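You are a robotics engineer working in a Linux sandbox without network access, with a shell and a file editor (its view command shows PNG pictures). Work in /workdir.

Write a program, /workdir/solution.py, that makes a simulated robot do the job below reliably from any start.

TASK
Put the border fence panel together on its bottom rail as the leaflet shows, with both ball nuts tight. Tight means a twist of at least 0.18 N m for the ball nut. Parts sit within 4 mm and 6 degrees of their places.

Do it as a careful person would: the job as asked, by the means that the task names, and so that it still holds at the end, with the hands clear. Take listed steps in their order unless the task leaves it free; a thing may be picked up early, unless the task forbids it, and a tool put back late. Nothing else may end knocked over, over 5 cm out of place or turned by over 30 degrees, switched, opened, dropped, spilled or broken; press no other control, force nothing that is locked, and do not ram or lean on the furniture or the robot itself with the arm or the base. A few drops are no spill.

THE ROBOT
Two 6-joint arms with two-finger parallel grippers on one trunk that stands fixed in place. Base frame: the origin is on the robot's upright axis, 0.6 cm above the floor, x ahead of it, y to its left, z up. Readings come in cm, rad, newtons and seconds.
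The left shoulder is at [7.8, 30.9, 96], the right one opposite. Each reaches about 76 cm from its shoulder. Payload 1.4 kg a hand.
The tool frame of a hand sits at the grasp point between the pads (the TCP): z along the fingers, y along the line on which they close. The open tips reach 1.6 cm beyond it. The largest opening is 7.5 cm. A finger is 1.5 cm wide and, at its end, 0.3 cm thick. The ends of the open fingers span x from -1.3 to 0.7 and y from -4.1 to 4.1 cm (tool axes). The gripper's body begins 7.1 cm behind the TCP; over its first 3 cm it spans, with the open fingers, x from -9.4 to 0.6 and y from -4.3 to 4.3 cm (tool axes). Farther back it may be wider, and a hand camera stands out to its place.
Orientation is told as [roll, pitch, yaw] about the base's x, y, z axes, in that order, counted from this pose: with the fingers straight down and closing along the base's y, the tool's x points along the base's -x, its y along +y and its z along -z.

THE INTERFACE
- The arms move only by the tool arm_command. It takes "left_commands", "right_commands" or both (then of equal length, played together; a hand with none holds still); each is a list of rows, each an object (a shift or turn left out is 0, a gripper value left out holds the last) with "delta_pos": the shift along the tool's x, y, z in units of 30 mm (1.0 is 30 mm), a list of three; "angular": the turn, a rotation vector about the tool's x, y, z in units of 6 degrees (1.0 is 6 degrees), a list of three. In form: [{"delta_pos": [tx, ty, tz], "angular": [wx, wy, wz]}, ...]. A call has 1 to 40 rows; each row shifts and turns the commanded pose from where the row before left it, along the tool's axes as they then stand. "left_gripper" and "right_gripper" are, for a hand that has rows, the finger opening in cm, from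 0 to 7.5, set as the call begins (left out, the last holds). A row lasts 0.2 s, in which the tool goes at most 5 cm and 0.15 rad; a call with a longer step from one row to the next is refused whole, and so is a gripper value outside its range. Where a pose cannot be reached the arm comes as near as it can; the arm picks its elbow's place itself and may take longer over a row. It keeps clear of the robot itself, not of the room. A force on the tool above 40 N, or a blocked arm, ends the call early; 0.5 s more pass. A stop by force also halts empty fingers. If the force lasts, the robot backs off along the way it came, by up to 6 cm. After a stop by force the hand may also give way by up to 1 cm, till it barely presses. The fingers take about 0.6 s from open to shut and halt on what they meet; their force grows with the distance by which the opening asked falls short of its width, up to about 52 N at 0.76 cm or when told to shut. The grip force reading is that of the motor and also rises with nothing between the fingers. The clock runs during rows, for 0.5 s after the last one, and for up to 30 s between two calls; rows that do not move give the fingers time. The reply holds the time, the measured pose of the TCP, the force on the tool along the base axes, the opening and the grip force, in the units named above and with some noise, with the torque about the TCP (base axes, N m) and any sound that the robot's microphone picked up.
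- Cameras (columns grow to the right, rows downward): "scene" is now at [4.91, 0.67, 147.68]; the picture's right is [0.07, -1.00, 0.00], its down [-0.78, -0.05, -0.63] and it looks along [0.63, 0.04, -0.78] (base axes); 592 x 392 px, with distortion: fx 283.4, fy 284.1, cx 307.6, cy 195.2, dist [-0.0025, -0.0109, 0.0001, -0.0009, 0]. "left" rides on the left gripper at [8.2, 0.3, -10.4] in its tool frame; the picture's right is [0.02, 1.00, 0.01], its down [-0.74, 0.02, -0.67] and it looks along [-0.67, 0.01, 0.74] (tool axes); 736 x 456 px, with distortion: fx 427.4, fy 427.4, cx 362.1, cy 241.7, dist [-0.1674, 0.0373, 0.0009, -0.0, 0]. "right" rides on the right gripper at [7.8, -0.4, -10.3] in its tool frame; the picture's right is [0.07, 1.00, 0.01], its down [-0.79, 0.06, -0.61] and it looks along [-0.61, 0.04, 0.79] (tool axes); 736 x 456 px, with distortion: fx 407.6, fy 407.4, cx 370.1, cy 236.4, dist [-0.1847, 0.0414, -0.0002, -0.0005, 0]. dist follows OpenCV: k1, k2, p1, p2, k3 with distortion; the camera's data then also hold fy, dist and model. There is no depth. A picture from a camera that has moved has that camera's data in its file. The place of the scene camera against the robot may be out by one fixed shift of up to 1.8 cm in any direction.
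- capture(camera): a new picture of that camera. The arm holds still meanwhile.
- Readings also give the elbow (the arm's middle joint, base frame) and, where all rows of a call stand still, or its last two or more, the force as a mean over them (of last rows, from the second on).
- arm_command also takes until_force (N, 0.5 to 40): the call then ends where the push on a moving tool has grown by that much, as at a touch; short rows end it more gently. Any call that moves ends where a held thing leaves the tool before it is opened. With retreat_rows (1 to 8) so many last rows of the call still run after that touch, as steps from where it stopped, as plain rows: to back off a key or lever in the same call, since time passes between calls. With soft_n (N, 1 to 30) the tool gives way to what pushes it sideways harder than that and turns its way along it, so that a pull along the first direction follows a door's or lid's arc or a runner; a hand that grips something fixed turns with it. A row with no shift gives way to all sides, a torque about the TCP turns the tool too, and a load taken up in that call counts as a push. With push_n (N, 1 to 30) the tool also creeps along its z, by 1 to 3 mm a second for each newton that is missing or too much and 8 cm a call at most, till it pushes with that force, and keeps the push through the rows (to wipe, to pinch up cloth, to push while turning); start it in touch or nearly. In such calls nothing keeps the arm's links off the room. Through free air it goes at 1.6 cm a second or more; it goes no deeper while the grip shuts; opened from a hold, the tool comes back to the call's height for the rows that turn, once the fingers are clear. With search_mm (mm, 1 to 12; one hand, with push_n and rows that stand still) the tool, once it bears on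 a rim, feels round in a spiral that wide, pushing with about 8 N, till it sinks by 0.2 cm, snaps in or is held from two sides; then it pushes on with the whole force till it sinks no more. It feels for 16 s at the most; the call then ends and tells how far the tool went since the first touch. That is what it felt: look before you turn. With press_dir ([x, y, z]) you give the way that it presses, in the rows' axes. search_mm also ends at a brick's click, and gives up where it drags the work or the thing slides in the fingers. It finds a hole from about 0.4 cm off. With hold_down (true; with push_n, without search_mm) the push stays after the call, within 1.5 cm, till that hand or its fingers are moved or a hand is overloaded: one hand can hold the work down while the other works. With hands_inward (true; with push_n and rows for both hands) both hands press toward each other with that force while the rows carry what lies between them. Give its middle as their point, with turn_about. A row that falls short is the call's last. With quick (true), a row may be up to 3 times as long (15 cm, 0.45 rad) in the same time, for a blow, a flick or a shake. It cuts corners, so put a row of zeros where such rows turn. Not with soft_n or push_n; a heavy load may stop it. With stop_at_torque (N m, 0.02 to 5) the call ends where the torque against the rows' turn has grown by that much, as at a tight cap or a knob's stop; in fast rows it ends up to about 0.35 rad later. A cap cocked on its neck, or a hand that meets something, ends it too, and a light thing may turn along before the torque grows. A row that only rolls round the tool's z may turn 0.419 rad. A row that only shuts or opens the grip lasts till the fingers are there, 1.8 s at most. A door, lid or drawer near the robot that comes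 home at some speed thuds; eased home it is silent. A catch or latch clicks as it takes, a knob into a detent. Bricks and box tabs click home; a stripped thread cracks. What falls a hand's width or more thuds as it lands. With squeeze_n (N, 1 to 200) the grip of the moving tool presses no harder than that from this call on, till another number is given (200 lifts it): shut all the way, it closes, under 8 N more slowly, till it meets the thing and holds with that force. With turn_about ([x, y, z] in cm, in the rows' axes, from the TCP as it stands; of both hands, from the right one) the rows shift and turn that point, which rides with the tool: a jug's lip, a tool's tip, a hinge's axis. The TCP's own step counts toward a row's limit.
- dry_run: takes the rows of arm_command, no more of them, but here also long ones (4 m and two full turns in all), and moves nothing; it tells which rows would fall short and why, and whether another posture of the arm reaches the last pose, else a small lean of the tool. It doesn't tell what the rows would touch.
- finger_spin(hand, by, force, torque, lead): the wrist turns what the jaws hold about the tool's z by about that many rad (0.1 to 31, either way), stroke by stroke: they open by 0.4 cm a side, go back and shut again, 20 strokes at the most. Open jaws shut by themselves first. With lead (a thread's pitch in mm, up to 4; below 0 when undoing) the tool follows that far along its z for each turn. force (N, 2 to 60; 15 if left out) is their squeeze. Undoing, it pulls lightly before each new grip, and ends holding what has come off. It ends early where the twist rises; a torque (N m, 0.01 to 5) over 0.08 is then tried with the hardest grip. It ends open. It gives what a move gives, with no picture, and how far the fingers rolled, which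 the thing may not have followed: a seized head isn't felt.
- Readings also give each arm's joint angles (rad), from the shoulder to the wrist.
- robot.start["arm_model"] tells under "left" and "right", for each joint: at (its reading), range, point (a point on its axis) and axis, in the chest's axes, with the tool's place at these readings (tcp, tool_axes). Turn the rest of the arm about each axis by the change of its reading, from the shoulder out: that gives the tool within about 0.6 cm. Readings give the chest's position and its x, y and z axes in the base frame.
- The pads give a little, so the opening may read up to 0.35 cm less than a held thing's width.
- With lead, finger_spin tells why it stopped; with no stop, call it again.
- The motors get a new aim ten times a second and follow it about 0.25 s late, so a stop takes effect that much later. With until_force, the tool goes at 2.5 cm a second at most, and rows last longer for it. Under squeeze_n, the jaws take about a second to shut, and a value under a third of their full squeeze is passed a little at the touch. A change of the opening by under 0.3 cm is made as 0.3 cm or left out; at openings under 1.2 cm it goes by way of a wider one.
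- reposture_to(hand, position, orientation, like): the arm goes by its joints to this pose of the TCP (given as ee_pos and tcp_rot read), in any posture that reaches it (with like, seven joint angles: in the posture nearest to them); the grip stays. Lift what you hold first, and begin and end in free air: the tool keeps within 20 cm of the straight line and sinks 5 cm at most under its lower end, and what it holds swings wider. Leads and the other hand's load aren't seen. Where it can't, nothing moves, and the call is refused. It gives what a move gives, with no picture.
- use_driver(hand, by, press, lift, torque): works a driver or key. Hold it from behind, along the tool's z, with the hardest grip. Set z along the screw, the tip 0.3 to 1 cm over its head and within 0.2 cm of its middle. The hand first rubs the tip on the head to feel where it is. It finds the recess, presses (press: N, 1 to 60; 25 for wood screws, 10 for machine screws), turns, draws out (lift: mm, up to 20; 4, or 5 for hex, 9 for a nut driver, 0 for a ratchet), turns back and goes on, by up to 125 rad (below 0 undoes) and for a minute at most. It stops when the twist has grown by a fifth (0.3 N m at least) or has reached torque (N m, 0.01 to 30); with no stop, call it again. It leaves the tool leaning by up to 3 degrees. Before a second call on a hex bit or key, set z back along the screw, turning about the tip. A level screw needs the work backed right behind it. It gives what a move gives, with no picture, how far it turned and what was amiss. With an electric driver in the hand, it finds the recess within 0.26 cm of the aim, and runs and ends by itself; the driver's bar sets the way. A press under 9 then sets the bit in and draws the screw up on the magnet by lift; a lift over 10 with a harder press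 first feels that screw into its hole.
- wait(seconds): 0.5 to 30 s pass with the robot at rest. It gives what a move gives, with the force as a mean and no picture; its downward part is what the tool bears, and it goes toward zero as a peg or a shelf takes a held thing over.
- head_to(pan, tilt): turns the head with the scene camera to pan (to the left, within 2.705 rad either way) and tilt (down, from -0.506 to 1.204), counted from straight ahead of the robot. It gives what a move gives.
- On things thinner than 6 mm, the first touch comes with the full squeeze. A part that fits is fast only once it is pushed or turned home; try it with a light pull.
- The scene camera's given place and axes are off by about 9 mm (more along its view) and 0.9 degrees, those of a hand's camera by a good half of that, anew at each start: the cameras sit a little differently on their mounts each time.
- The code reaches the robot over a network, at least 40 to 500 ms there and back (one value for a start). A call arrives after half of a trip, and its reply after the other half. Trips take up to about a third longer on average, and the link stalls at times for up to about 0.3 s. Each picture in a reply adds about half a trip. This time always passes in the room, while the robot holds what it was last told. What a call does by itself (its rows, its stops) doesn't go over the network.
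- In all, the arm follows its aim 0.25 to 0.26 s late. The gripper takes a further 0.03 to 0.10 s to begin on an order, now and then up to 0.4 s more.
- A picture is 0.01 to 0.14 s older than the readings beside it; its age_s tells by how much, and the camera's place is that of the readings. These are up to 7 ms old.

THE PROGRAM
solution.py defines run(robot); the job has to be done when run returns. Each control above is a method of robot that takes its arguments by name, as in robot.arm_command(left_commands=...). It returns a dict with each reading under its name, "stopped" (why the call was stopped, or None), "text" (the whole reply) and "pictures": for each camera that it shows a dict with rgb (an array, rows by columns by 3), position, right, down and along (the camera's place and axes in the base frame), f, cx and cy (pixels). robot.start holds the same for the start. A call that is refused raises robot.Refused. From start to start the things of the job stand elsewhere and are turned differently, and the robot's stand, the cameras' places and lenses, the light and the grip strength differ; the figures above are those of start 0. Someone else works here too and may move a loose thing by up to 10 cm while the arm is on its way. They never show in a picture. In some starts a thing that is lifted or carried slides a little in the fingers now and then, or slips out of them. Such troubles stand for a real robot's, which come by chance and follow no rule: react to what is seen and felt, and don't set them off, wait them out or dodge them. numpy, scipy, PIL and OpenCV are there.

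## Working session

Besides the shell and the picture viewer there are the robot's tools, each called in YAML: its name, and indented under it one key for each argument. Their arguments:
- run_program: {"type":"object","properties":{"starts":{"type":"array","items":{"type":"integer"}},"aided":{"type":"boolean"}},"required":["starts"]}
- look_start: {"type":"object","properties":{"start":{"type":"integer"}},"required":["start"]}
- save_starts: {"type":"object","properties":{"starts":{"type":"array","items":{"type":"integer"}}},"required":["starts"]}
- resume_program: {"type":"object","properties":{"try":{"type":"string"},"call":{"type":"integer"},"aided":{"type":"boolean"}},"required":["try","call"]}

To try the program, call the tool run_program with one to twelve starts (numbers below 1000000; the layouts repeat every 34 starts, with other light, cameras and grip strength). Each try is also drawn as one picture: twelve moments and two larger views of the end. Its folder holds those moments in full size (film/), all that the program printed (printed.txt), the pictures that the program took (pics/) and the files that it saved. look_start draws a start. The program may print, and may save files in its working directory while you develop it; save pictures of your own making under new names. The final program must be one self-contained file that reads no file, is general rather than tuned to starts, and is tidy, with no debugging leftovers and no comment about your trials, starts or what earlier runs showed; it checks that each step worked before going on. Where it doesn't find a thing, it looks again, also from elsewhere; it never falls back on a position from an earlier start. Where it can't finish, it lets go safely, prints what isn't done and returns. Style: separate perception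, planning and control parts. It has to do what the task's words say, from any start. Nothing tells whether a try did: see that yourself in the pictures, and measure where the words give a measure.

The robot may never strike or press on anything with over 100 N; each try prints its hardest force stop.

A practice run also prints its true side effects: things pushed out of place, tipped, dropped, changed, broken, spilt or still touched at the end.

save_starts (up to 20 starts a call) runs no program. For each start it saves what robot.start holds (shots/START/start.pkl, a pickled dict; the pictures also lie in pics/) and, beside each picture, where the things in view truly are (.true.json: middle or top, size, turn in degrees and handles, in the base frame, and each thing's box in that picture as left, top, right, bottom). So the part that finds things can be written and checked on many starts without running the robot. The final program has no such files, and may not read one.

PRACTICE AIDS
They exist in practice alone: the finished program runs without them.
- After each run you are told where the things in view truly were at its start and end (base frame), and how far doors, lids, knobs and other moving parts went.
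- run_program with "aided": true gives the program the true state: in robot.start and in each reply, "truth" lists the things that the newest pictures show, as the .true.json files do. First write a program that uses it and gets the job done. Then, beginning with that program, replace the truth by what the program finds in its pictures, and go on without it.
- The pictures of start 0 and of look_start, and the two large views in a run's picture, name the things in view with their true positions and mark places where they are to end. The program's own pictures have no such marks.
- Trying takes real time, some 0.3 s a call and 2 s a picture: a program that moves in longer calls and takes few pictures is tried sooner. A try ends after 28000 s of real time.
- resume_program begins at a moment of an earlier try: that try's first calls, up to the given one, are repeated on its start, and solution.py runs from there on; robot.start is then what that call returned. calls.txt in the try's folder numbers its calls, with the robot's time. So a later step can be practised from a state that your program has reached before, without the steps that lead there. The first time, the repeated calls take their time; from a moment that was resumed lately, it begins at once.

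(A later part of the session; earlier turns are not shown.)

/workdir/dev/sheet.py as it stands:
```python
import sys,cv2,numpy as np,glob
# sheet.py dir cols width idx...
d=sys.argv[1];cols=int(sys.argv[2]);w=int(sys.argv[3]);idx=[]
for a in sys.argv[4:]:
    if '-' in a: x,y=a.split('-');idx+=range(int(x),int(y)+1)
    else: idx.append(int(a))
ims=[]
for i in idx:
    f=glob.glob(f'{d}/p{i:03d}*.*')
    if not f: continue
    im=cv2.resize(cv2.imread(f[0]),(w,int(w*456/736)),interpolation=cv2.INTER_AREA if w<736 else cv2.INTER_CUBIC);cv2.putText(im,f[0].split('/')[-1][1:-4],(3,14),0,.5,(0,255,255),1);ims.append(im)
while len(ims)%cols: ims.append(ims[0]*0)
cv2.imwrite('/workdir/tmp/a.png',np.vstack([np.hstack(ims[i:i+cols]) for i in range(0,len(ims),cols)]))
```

run_program:
  starts: [8,10,12]
  aided: true

```text
start 8: the program ran to its end; ended at 525 s after 288 calls; force stops 0; side effects: the hand isn't clear of fence picket0; picture: runs/023_start8/film.png
truly, at the start (base frame, cm): bottom rail middle [46.4, 10.3, 76.4], turned -80.0 degrees; picket shoe middle [24.8, 42.3, 76.4], turned 7.0 degrees; plain picket middle [44.7, 52.4, 85.6], turned 100.0 degrees; bud finial middle [42.5, -29.5, 78.6], turned 57.0 degrees; picket shoe middle [62.2, 50.0, 75.4], turned -27.0 degrees; twisted picket middle [45.1, 46.4, 86.7], turned -81.0 degrees; bud finial middle [33.8, -24.7, 78.6], turned -82.0 degrees; picket shoe middle [28.0, 13.4, 75.4], turned 62.0 degrees; twisted picket middle [45.6, 40.4, 86.7], turned 95.0 degrees; bud finial middle [43.3, -20.9, 78.6], turned 123.0 degrees; picket shoe middle [28.5, 22.2, 75.4], turned 160.0 degrees; plain picket middle [46.1, 34.4, 85.6], turned 8.0 degrees; bud finial middle [52.6, -16.1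, 78.6], turned 167.0 degrees; end post middle [35.2, 46.7, 84.8], turned 95.0 degrees; end post middle [35.9, 38.4, 84.8], turned -87.0 degrees; punched top rail middle [44.1, -13.1, 77.2], turned -169.0 degrees
truly, at the end (base frame, cm): bottom rail middle [46.4, 10.3, 76.4], turned -80.0 degrees; picket shoe middle [46.9, 7.4, 79.2], turned -170.0 degrees; plain picket middle [47.9, 1.7, 85.9], turned 100.0 degrees; bud finial middle [42.5, -29.5, 78.6], turned 57.0 degrees; picket shoe middle [47.9, 1.7, 79.2], turned -80.0 degrees; bud finial middle [33.8, -24.7, 78.6], turned -82.0 degrees; picket shoe middle [44.8, 18.9, 79.2], turned -80.0 degrees; twisted picket middle [45.6, 40.4, 86.7], turned 95.0 degrees; bud finial middle [43.3, -20.9, 78.6], turned 123.0 degrees; picket shoe middle [45.9, 13.2, 79.2], turned 100.0 degrees; plain picket middle [44.8, 18.9, 85.9], turned 100.0 degrees; bud finial middle [52.6, -16.1, 78.6], turned 167.0 degrees; end post middle [35.2, 46.7, 84.8], turned 95.0 degrees; end post middle [35.9, 38.4, 84.8], turned -87.0 degrees; punched top rail middle [44.1, -13.1, 77.2], turned -169.0 degrees; ball nut middle [31.7, -35.3, 76.5], turned 147.0 degrees
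Setback: the plain picket does not sit right.
Setback: the plain picket does not sit right.
Setback: the plain picket does not sit right.

start 10: the program ran to its end; ended at 533 s after 323 calls; force stops 0; side effects: fence picket3 is still touched; picture: runs/023_start10/film.png
truly, at the start (base frame, cm): bottom rail middle [47.9, 2.4, 76.2], turned -89.0 degrees; picket shoe middle [37.4, 56.6, 75.3], turned 130.0 degrees; plain picket middle [47.4, 45.6, 85.2], turned 100.0 degrees; bud finial middle [38.1, -7.0, 77.4], turned 83.0 degrees; picket shoe middle [46.5, 22.3, 75.9], turned 93.0 degrees; twisted picket middle [48.4, 39.8, 86.2], turned 100.0 degrees; bud finial middle [69.6, -30.1, 77.4], turned -10.0 degrees; picket shoe middle [62.9, 27.6, 75.3], turned -65.0 degrees; twisted picket middle [49.4, 34.0, 86.2], turned 9.0 degrees; bud finial middle [45.5, -29.7, 78.3], turned -56.0 degrees; picket shoe middle [27.4, 9.9, 75.3], turned -82.0 degrees; plain picket middle [50.5, 28.2, 85.2], turned -164.0 degrees; bud finial middle [59.6, -40.3, 78.3], turned 110.0 degrees; end post middle [38.7, 39.2, 84.4], turned 100.0 degrees; end post middle [40.1, 31.2, 84.4], turned 100.0 degrees; punched top rail middle [47.4, -21.0, 76.5], turned 19.0 degrees
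truly, at the end (base frame, cm): bottom rail middle [47.9, 2.4, 76.2], turned -89.0 degrees; picket shoe middle [47.8, 10.8, 78.9], turned 91.0 degrees; plain picket middle [47.9, 10.6, 85.5], turned 91.0 degrees; bud finial middle [38.1, -7.0, 77.4], turned 83.0 degrees; picket shoe middle [47.9, -6.2, 78.9], turned 92.0 degrees; twisted picket middle [48.4, 39.8, 86.2], turned 100.0 degrees; bud finial middle [69.6, -30.1, 77.4], turned -10.0 degrees; picket shoe middle [47.9, -0.5, 78.9], turned -178.0 degrees; twisted picket middle [49.4, 34.0, 86.2], turned 9.0 degrees; bud finial middle [45.5, -29.7, 78.3], turned -56.0 degrees; picket shoe middle [47.9, 5.2, 78.9], turned 1.0 degrees; plain picket middle [48.0, 11.7, 92.0], turned -179.0 degrees; bud finial middle [59.6, -40.3, 78.3], turned 110.0 degrees; end post middle [38.7, 39.2, 84.4], turned 100.0 degrees; end post middle [40.1, 31.2, 84.4], turned 100.0 degrees; punched top rail middle [47.4, -21.0, 76.5], turned 19.0 degrees
Setback: the picket shoe is not to be seen where it was.
Setback: the plain picket does not sit right.
Setback: the plain picket does not go in.
Setback: the plain picket does not go in.

start 12: the program ran to its end; ended at 461 s after 262 calls; force stops 0; side effects: the hand isn't clear of fence picket3; picture: runs/023_start12/film.png
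truly, at the start (base frame, cm): bottom rail middle [46.8, -10.6, 76.2], turned -99.0 degrees; picket shoe middle [37.3, -1.4, 75.2], turned 117.0 degrees; plain picket middle [60.6, 29.4, 85.3], turned 84.0 degrees; bud finial middle [31.5, -15.1, 77.4], turned 165.0 degrees; picket shoe middle [51.2, 49.5, 75.2], turned -159.0 degrees; twisted picket middle [60.0, 23.4, 86.3], turned 79.0 degrees; bud finial middle [35.2, -50.3, 78.4], turned -179.0 degrees; picket shoe middle [43.5, 14.8, 76.1], turned 156.0 degrees; twisted picket middle [59.4, 17.5, 86.3], turned -94.0 degrees; bud finial middle [40.1, -41.0, 78.4], turned 86.0 degrees; picket shoe middle [30.2, -6.0, 75.2], turned -124.0 degrees; plain picket middle [58.8, 11.6, 85.3], turned -2.0 degrees; bud finial middle [47.2, -29.5, 75.4], turned 109.0 degrees; end post middle [50.4, 25.5, 84.5], turned -97.0 degrees; end post middle [49.6, 17.3, 84.5], turned -3.0 degrees; punched top rail middle [45.5, -35.3, 77.0], turned 155.0 degrees
truly, at the end (base frame, cm): bottom rail middle [45.9, -10.8, 76.2], turned -96.0 degrees; picket shoe middle [45.6, -13.6, 78.9], turned 84.0 degrees; plain picket middle [60.6, 29.4, 85.3], turned 84.0 degrees; bud finial middle [31.5, -15.1, 77.4], turned 165.0 degrees; picket shoe middle [46.8, -2.2, 78.9], turned 174.0 degrees; twisted picket middle [60.0, 23.4, 86.3], turned 79.0 degrees; bud finial middle [35.2, -50.3, 78.4], turned -179.0 degrees; picket shoe middle [45.0, -19.4, 78.9], turned 174.0 degrees; twisted picket middle [59.4, 17.5, 86.3], turned -94.0 degrees; bud finial middle [40.1, -41.0, 78.4], turned 86.0 degrees; picket shoe middle [46.1, -7.8, 78.9], turned -96.0 degrees; plain picket middle [46.8, -2.2, 85.6], turned -6.0 degrees; bud finial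 middle [47.2, -29.5, 75.4], turned 109.0 degrees; end post middle [50.4, 25.5, 84.5], turned -97.0 degrees; end post middle [49.6, 17.3, 84.5], turned -3.0 degrees; punched top rail middle [45.5, -35.3, 77.0], turned 155.0 degrees
Setback: the plain picket does not sit right.
Setback: the plain picket does not come up.
Setback: the plain picket does not sit right.
```

```bash
cd /workdir; grep -h AUDIT runs/023_*/log.txt | cut -c1-250; grep -E "MOVE|PUT|SETB" runs/023_start10/log.txt | cut -c1-190; awk '/MOVE plain/{f=1} f' runs/023_start8/log.txt | head -24 | cut -c1-190
```

```text
[52 137] AUDIT k 1.015/1.016 worst 0.3; +nut[ 39. -30.] 79; +nut[ 34. -37.] 79
[71 178] AUDIT k 1.033/1.028 worst 1.2; +nut[ 56. -56.] 80; +nut[ 29. -56.] 80
[51 158] AUDIT k 1.040/1.041 worst 0.3; +nut[ 33. -35.] 11; +nut[ 66. -23.] 80
[53 137] MOVE picket shoe left [37.71 56.94 74.98] cost 0.0 hold [0.59 0.   1.84] tilt 28 -8.4
[56 142] SETBACK the picket shoe is not to be seen where it was
[63 158] MOVE picket shoe left [31.43 51.34 74.89] cost 0.0 hold [0.59 0.   1.84] tilt 28 -8.4
[76 173] MOVE picket shoe left [31.27 51.28 78.29] cost 0.2 hold [ 0.68 -0.01  1.77] tilt 27 -8.4
[89 193] PUT picket shoe (-8.4, np.float64(0.33)) true [-8.37  0.05  4.43] yaw 0 tilt 0 | believed [-8.41 -0.08  4.55] yaw 0.2 lean 0.5
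[90 193] MOVE picket shoe left [27.71 10.05 74.82] cost 0.0 hold [ 0.   -0.47  1.87] tilt 22 -2.8
[100 207] MOVE picket shoe left [27.57 10.29 78.37] cost 0.0 hold [-0.   -0.33  1.88] tilt 22 -2.8
[111 220] PUT picket shoe (-2.8, np.float64(0.34)) true [-2.76  0.05  4.43] yaw 0 tilt 0 | believed [-2.78 -0.04  4.55] yaw 0.1 lean 0.3
[112 220] MOVE picket shoe left [63.17 27.93 74.86] cost 0.0 hold [0.57 0.   1.85] tilt 27 2.8
[124 234] MOVE picket shoe left [62.98 27.87 78.21] cost 0.0 hold [ 0.68 -0.    1.73] tilt 27 2.8
[134 251] PUT picket shoe (2.8, np.float64(0.27)) true [ 2.85 -0.05  4.43] yaw 1 tilt 0 | believed [2.72 0.04 4.52] yaw 1.6 lean 0.4
[135 251] MOVE picket shoe left [46.79 22.57 75.5 ] cost 1.5 hold [ 0.66 -0.71  1.64] tilt 45 8.4
[145 264] MOVE picket shoe left [46.79 22.67 79.09] cost 0.0 hold [ 0.63 -0.63  1.74] tilt 45 8.4
[161 287] PUT picket shoe (8.4, np.float64(0.71)) true [ 8.47 -0.15  4.43] yaw 1 tilt 0 | believed [ 8.25 -0.16  4.51] yaw 1.4 lean 0.7
[162 287] MOVE plain picket left [47.71 45.87 84.93] cost 0.0 hold [-0.   -0.26 14.53] tilt 40 -8.4
[174 306] MOVE plain picket left [47.88 45.9  89.81] cost 0.0 hold [ 0.   -0.28 14.5 ] tilt 40 -8.4
[195 338] PUT plain picket (-8.4, np.float64(1.09)) true [-8.37 -0.05 10.93] yaw 0 tilt 0 | believed [-8.39  0.18 10.87] yaw 0.5 lean 0.2
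[195 338] SETBACK the plain picket does not sit right
[196 338] MOVE plain picket left [50.8  28.48 84.89] cost 0.1 hold [-0.   -0.15 17.13] tilt 22 -8.4
[207 353] MOVE plain picket left [50.81 28.7  89.62] cost 0.3 hold [ 0.01 -0.16 17.08] tilt 21 -8.4
[261 440] SETBACK the plain picket does not go in
[262 442] MOVE plain picket left [48.43 12.09 91.4 ] cost 0.5 hold [ 0.01 -0.13 17.27] tilt 21 -8.4
[322 531] SETBACK the plain picket does not go in
[143 304] MOVE plain picket left [46.74 34.73 85.3 ] cost 0.0 hold [-0.   -0.29 14.86] tilt 46 -8.4
[143 304] pic 38 scene !bo:0.78/0 !ba:0.67/0 !bo:0.83/6 !pu:0.87/8 !pl:0.84/1 !fi:0.87/0 !fi:0.95/0 !po:0.88/1 !tw:0.82/0 !tw:0.66/0 !fi:0.88/0 !fi:0.83/0 !nu:0.78/0 !nu:0.66/0
[146 312]    settle 0 0.59 [0.   0.14 0.02] -> [0.   0.14 0.02] F [ 3.16 -0.28  0.27]
[146 312] pic 39 left bo:0.95/1 pl:0.77/10 ba:0.94/2 pl:0.99/2 sh:0.90/2 sh:0.95/5 !po:0.57/9 tw:0.99/6 tw:0.91/7
[147 315]    settle 0 0.69 [ 0.06  0.02 -0.06] -> [ 0.06  0.02 -0.06] F [-6.   0.9 -0.8]
[153 321] pic 40 left pl:0.99/1 tw:0.87/5 tw:0.88/5
[153 321] CHECKPOINT  real 376s
[153 321] MOVE plain picket left [46.51 34.62 90.19] cost 0.0 hold [ 0.01 -0.22 15.03] tilt 47 -8.4
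[157 327] pic 41 left pl:0.95/0 pu:1.00/1 tw:0.88/2
[160 331] doubt 0.0501523573391106 true [-8.58  0.05 15.95] yaw 1 tilt 1 | believed [-8.51  0.13 15.9 ] yaw -0.0 lean 0.5
[160 331] pic 42 right bo:0.91/5 sh:0.77/1 pl:0.96/1 sh:0.74/7
[163 335]    settle 3 0.56 [-0.06 -0.27 -0.28] -> [-0.01 -0.02 -0.05] F [ 1.5 -0.8 -0.3]
[164 337]    depth [array([-0.9 ,  0.1 , -1.21])] [  5.82  11.58  16.38  -3.35 -13.24  -3.28]
[168 341]    settle 4 0.52 [ 0.86 -0.05  0.03] -> [-0.01  0.01  0.06] F [ 1.6 -1.7 -1.8]
[169 343]    depth [array([ 0.44, -0.1 , -0.  ])] [  0.24  25.87  26.27  18.19 -10.09   0.31]
[170 349]    depth [array([ 0.49, -0.04,  0.05])] [  5.05   5.18  27.96  26.6  -24.42   0.56]
[173 351] pic 43 left bo:0.99/1 pl:0.96/1 pu:1.00/1 tw:0.89/1
[176 355] pic 44 right bo:0.90/0 pl:0.92/1 sh:0.88/0 sh:0.88/6 !sh:0.30/1 sh:0.91/9
[179 360] doubt 0.02956309592194694 true [-8.39  0.02 14.32] yaw 1 tilt 0 | believed [-8.38  0.14 14.26] yaw 0.0 lean 0.4
[179 360] pic 45 right bo:0.93/2 pl:1.00/0 pu:0.95/3 sh:0.74/7 sh:0.84/1 !sh:0.56/8 fi:0.88/2 sh:0.86/0
[180 362]    settle 1 0.92 [-0.19 -0.06 -0.35] -> [-0.08 -0.03 -0.02] F [-3.   2.3 -2.3]
[181 364]    depth [array([-0.07, -0.06, -0.75])] [  5.59  13.45  20.66  13.65 -18.25   5.54]
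[187 372] PUT plain picket (-8.4, np.float64(1.88)) true [-8.41 -0.08 10.95] yaw 0 tilt 0 | believed [-8.37 -0.   11.09] yaw -0.6 lean 0.4
[187 372] SETBACK the plain picket does not sit right
```

```bash
cd /workdir; grep -h -E "^\[[0-9 ]+\] -?[0-9.]+ true" runs/01[5-8]*/printed.txt | cut -c1-150 | tail -8; awk '/MOVE plain/{f=1} f' runs/023_start12/log.txt | grep -v -E "pic|CHECK" | head -32 | cut -c1-170; awk '$1>=205 && $1<=222' runs/023_start12/joints.txt | cut -d' ' -f1,2,5,12-17,24-26
```

```text
[171 241] 8.4 true [ 8.45  0.03 10.94] yaw 0 tilt 0 | believed [ 8.52  0.08 11.01] yaw 0.5 lean 0.3
[205 291] -2.8 true [-2.75 -0.02 11.95] yaw 0 tilt 0 | believed [-2.83  0.11 11.94] yaw -0.1 lean 0.3
[248 366] 14 true [14.06  0.05 10.23] yaw 0 tilt 0 | believed [14.    0.55 10.28] yaw -0.3 lean 1.4
[237 344] 14 true [14.06  0.05 10.23] yaw 0 tilt 0 | believed [13.93  0.1  10.19] yaw -0.0 lean 0.5
[264 380] -14 true [-13.96  -0.06  10.23] yaw 0 tilt 0 | believed [-14.02  -0.16  10.2 ] yaw -0.0 lean 0.5
[287 411] -8.4 true [-8.35 -0.04 10.94] yaw 0 tilt 0 | believed [-8.43 -0.04 10.86] yaw -0.2 lean 0.1
[173 327]    settle 0 0.67 [-0.07  0.12  0.08] -> [-0.07  0.12  0.08] F [ 3.79 -2.55  0.41]
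[178 334]    settle 4 1.40 [0.24 0.08 0.21] -> [-0.09 -0.11  0.12] F [-5.   2.2 -0.6]
[192 353] doubt 0.06387990450223636 true [-8.39  0.15 16.15] yaw 0 tilt 0 | believed [-8.23  0.31 16.37] yaw -0.1 lean 1.4
[197 359]    settle 5 2.18 [-0.05  0.14 -0.76] -> [ 0.04  0.15 -0.05] F [ 1.8 -0.4 -0.6]
[198 361]    depth [array([-0.65,  0.57, -1.35])] [-1.95 18.15  9.29 -1.43 -4.92  6.28]
[201 364]    settle 3 0.82 [ 0.65 -0.54  0.18] -> [-0.   -0.02  0.14] F [-2.   1.7 -1.3]
[202 366]    depth [array([-0.17, -0.12, -0.96])] [  6.45  24.82   2.72  26.9  -14.     4.5 ]
[215 391]    settle 2 0.78 [-0.1   0.   -0.43] -> [ 0.06  0.   -0.18] F [-1.7 -1.   0.5]
[220 397]    settle 4 10.74 [-0.53 -0.01 -1.3 ] -> [-0.53 -0.04 -1.28] F [-5.2 -4.9  4.5]
[232 415] doubt 0.03610075142504292 true [-8.87  0.63 11.28] yaw 0 tilt 5 | believed [-8.57 -0.59 11.31] yaw 2.7 lean 4.7
[237 421]    settle 5 14.10 [0.23 0.14 4.44] -> [0.21 0.19 4.61] F [  4.9   3.  -11.2]
[238 424]    depth [array([-0.44, -0.2 , -3.95])] [  0.04 -25.89   3.31  28.76 -16.86  36.81]
[243 429]    settle 5 17.44 [1.49 0.22 2.78] -> [1.51 0.39 2.61] F [ -0.7   0.9 -14.2]
[244 431]    depth [array([-1.32, -0.  , -0.1 ])] [ -3.28  36.87  41.2  -45.69 -11.91  -2.73]
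[245 437]    depth [array([ 0.13, -0.67,  0.24])] [  4.33   3.08   7.56 -16.59   1.31   8.77]
[250 446] doubt 0.03246686930404411 true [-8.67  1.53 15.08] yaw -3 tilt 1 | believed [-8.69  1.58 15.05] yaw -3.2 lean 0.8
[255 452]    settle 5 4.48 [-1.78 -0.07 -1.15] -> [-0.21 -0.17 -1.2 ] F [-6.5 -2.5  0.3]
[256 454]    depth [array([-0.17,  0.01, -1.  ])] [-1.72 29.56 26.07  2.3   3.21  2.51]
205 370.8 2.4 0.0019 -0.0041 0.0043 -0.0044 0.0025 -0.0004 0.1000 -0.0100 -0.1300
206 372.7 2.4 -0.0061 -0.0136 0.0077 0.0068 0.0103 -0.0032 2.4000 -0.5000 -0.7000
207 373.6 2.4 -0.0060 -0.0140 0.0077 0.0063 0.0103 -0.0036 3.0600 -2.3600 0.0300
210 381.7 2.4 0.0179 -0.0024 -0.0026 0.0131 -0.0132 0.0159 3.5000 1.0000 3.5000
211 387.3 2.8 0.0061 -0.0132 0.0108 -0.0110 -0.0097 -0.0100 4.7000 2.8000 1.5000
212 388.2 2.8 0.0061 -0.0132 0.0108 -0.0110 -0.0097 -0.0100 4.6000 2.0700 0.7100
214 389.7 2.8 0.0039 0.0185 0.0013 -0.0026 -0.0000 -0.0070 -2.1000 -0.5000 0.5000
215 390.6 2.8 0.0026 0.0159 0.0014 0.0039 -0.0088 -0.0035 -1.7000 -1.0000 0.5000
216 392.9 2.8 0.0069 0.0347 0.0063 -0.0012 -0.0134 0.0088 0.8000 -1.4000 4.2000
217 394.0 2.8 0.0121 0.0345 0.0135 0.0072 -0.0178 0.0052 -3.3000 -4.3000 4.3000
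218 395.1 2.8 0.0125 0.0407 0.0077 0.0146 -0.0180 0.0050 -1.8000 -3.9000 5.4000
219 396.2 2.8 0.0133 0.0395 0.0135 0.0113 -0.0171 0.0048 -1.6000 -2.7000 5.4000
220 397.3 2.8 0.0145 0.0415 0.0097 0.0140 -0.0199 0.0049 -5.2000 -4.9000 4.5000
221 398.4 1.2 0.0125 0.0362 0.0208 -0.0091 -0.0270 0.0018 -5.9000 -5.4000 4.5000
222 399.3 1.2 0.0125 0.0362 0.0208 -0.0091 -0.0270 0.0018 -4.6600 -4.7100 4.7700
```

```bash
cd /workdir; grep -E "MOVE plain" runs/023_start12/log.txt | cut -c1-170; ls runs/023_start12 | grep -E "p0(4[5-9]|5[0-2])"; cd dev; python3 sheet.py ../runs/023_start12 2 876 46 47 48 49
```

```text
[170 322] MOVE plain picket left [58.13 11.6  85.52] cost 0.0 hold [ 0.   -0.26 14.73] tilt 40 -8.4
[184 341] MOVE plain picket left [58.41 11.6  90.36] cost 0.0 hold [ 0.01 -0.21 14.62] tilt 40 -8.4
[209 374] MOVE plain picket right [47.46 -2.1  85.69] cost 0.0 hold [ 0.19 -0.   11.18] tilt 28 -8.4
[225 404] MOVE plain picket right [47.59 -2.21 85.59] cost 0.0 hold [ 0.11  0.   12.42] tilt 29 -8.4
p045_169r.jpg
p046_170s.jpg
p047_173l.jpg
p048_184l.jpg
p049_188l.jpg
p050_191r.jpg
p051_192s.jpg
p052_208l.jpg
```

View /workdir/tmp/a.png

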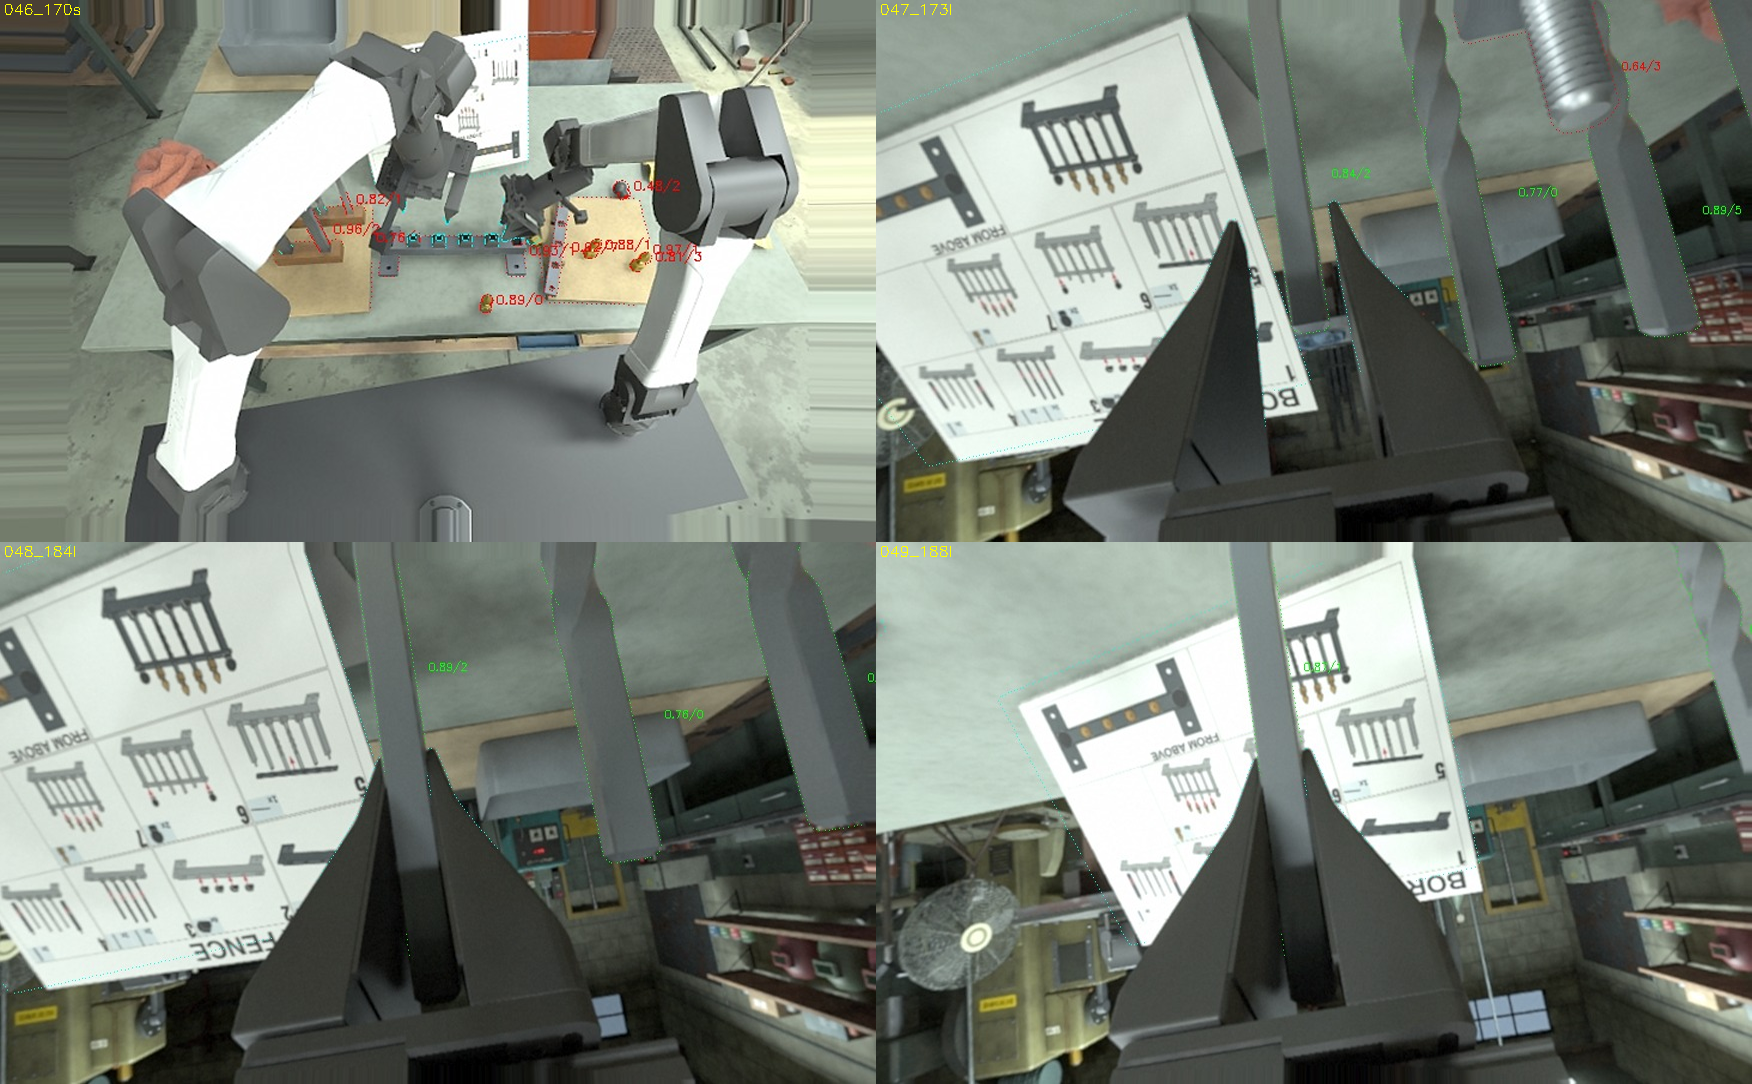

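```bash
cd /workdir; wc -l dev/src/*.py dev/*.py | tail -80
```

```text
   452 dev/src/10_model.py
   270 dev/src/20_outline.py
   411 dev/src/30_belief.py
   346 dev/src/40_finder.py
   144 dev/src/50_plan.py
   246 dev/src/52_moves.py
    38 dev/src/53_order.py
   144 dev/src/55_views.py
   203 dev/src/60_driver.py
    72 dev/src/65_eyes.py
   230 dev/src/70_skills.py
   100 dev/src/80_job.py
    28 dev/a1.py
    12 dev/a2.py
    29 dev/a3.py
    43 dev/a4.py
    33 dev/a5.py
    15 dev/a6.py
    43 dev/a7.py
    84 dev/base.py
     6 dev/build.py
    11 dev/crop.py
    12 dev/d1.py
    12 dev/d2.py
    18 dev/draw.py
    27 dev/e1.py
    23 dev/e2.py
    13 dev/e3.py
    21 dev/e4.py
    17 dev/e5.py
     2 dev/e6.py
    11 dev/e7.py
    10 dev/ed.py
    23 dev/f1.py
    17 dev/f2.py
    10 dev/f3.py
    43 dev/g1.py
    20 dev/g2.py
    19 dev/g3.py
    14 dev/g4.py
    92 dev/hooks.py
    31 dev/lay.py
    32 dev/rawlib.py
    13 dev/sheet.py
  2658 dev/sol.py
  1725 dev/sol_v1.py
    28 dev/t1.py
    28 dev/t2.py
    20 dev/t3.py
    19 dev/t4.py
    12 dev/t5.py
    19 dev/t6.py
    13 dev/t7.py
    20 dev/t8.py
    25 dev/t9.py
   125 dev/vis0.py
  8132 total
```

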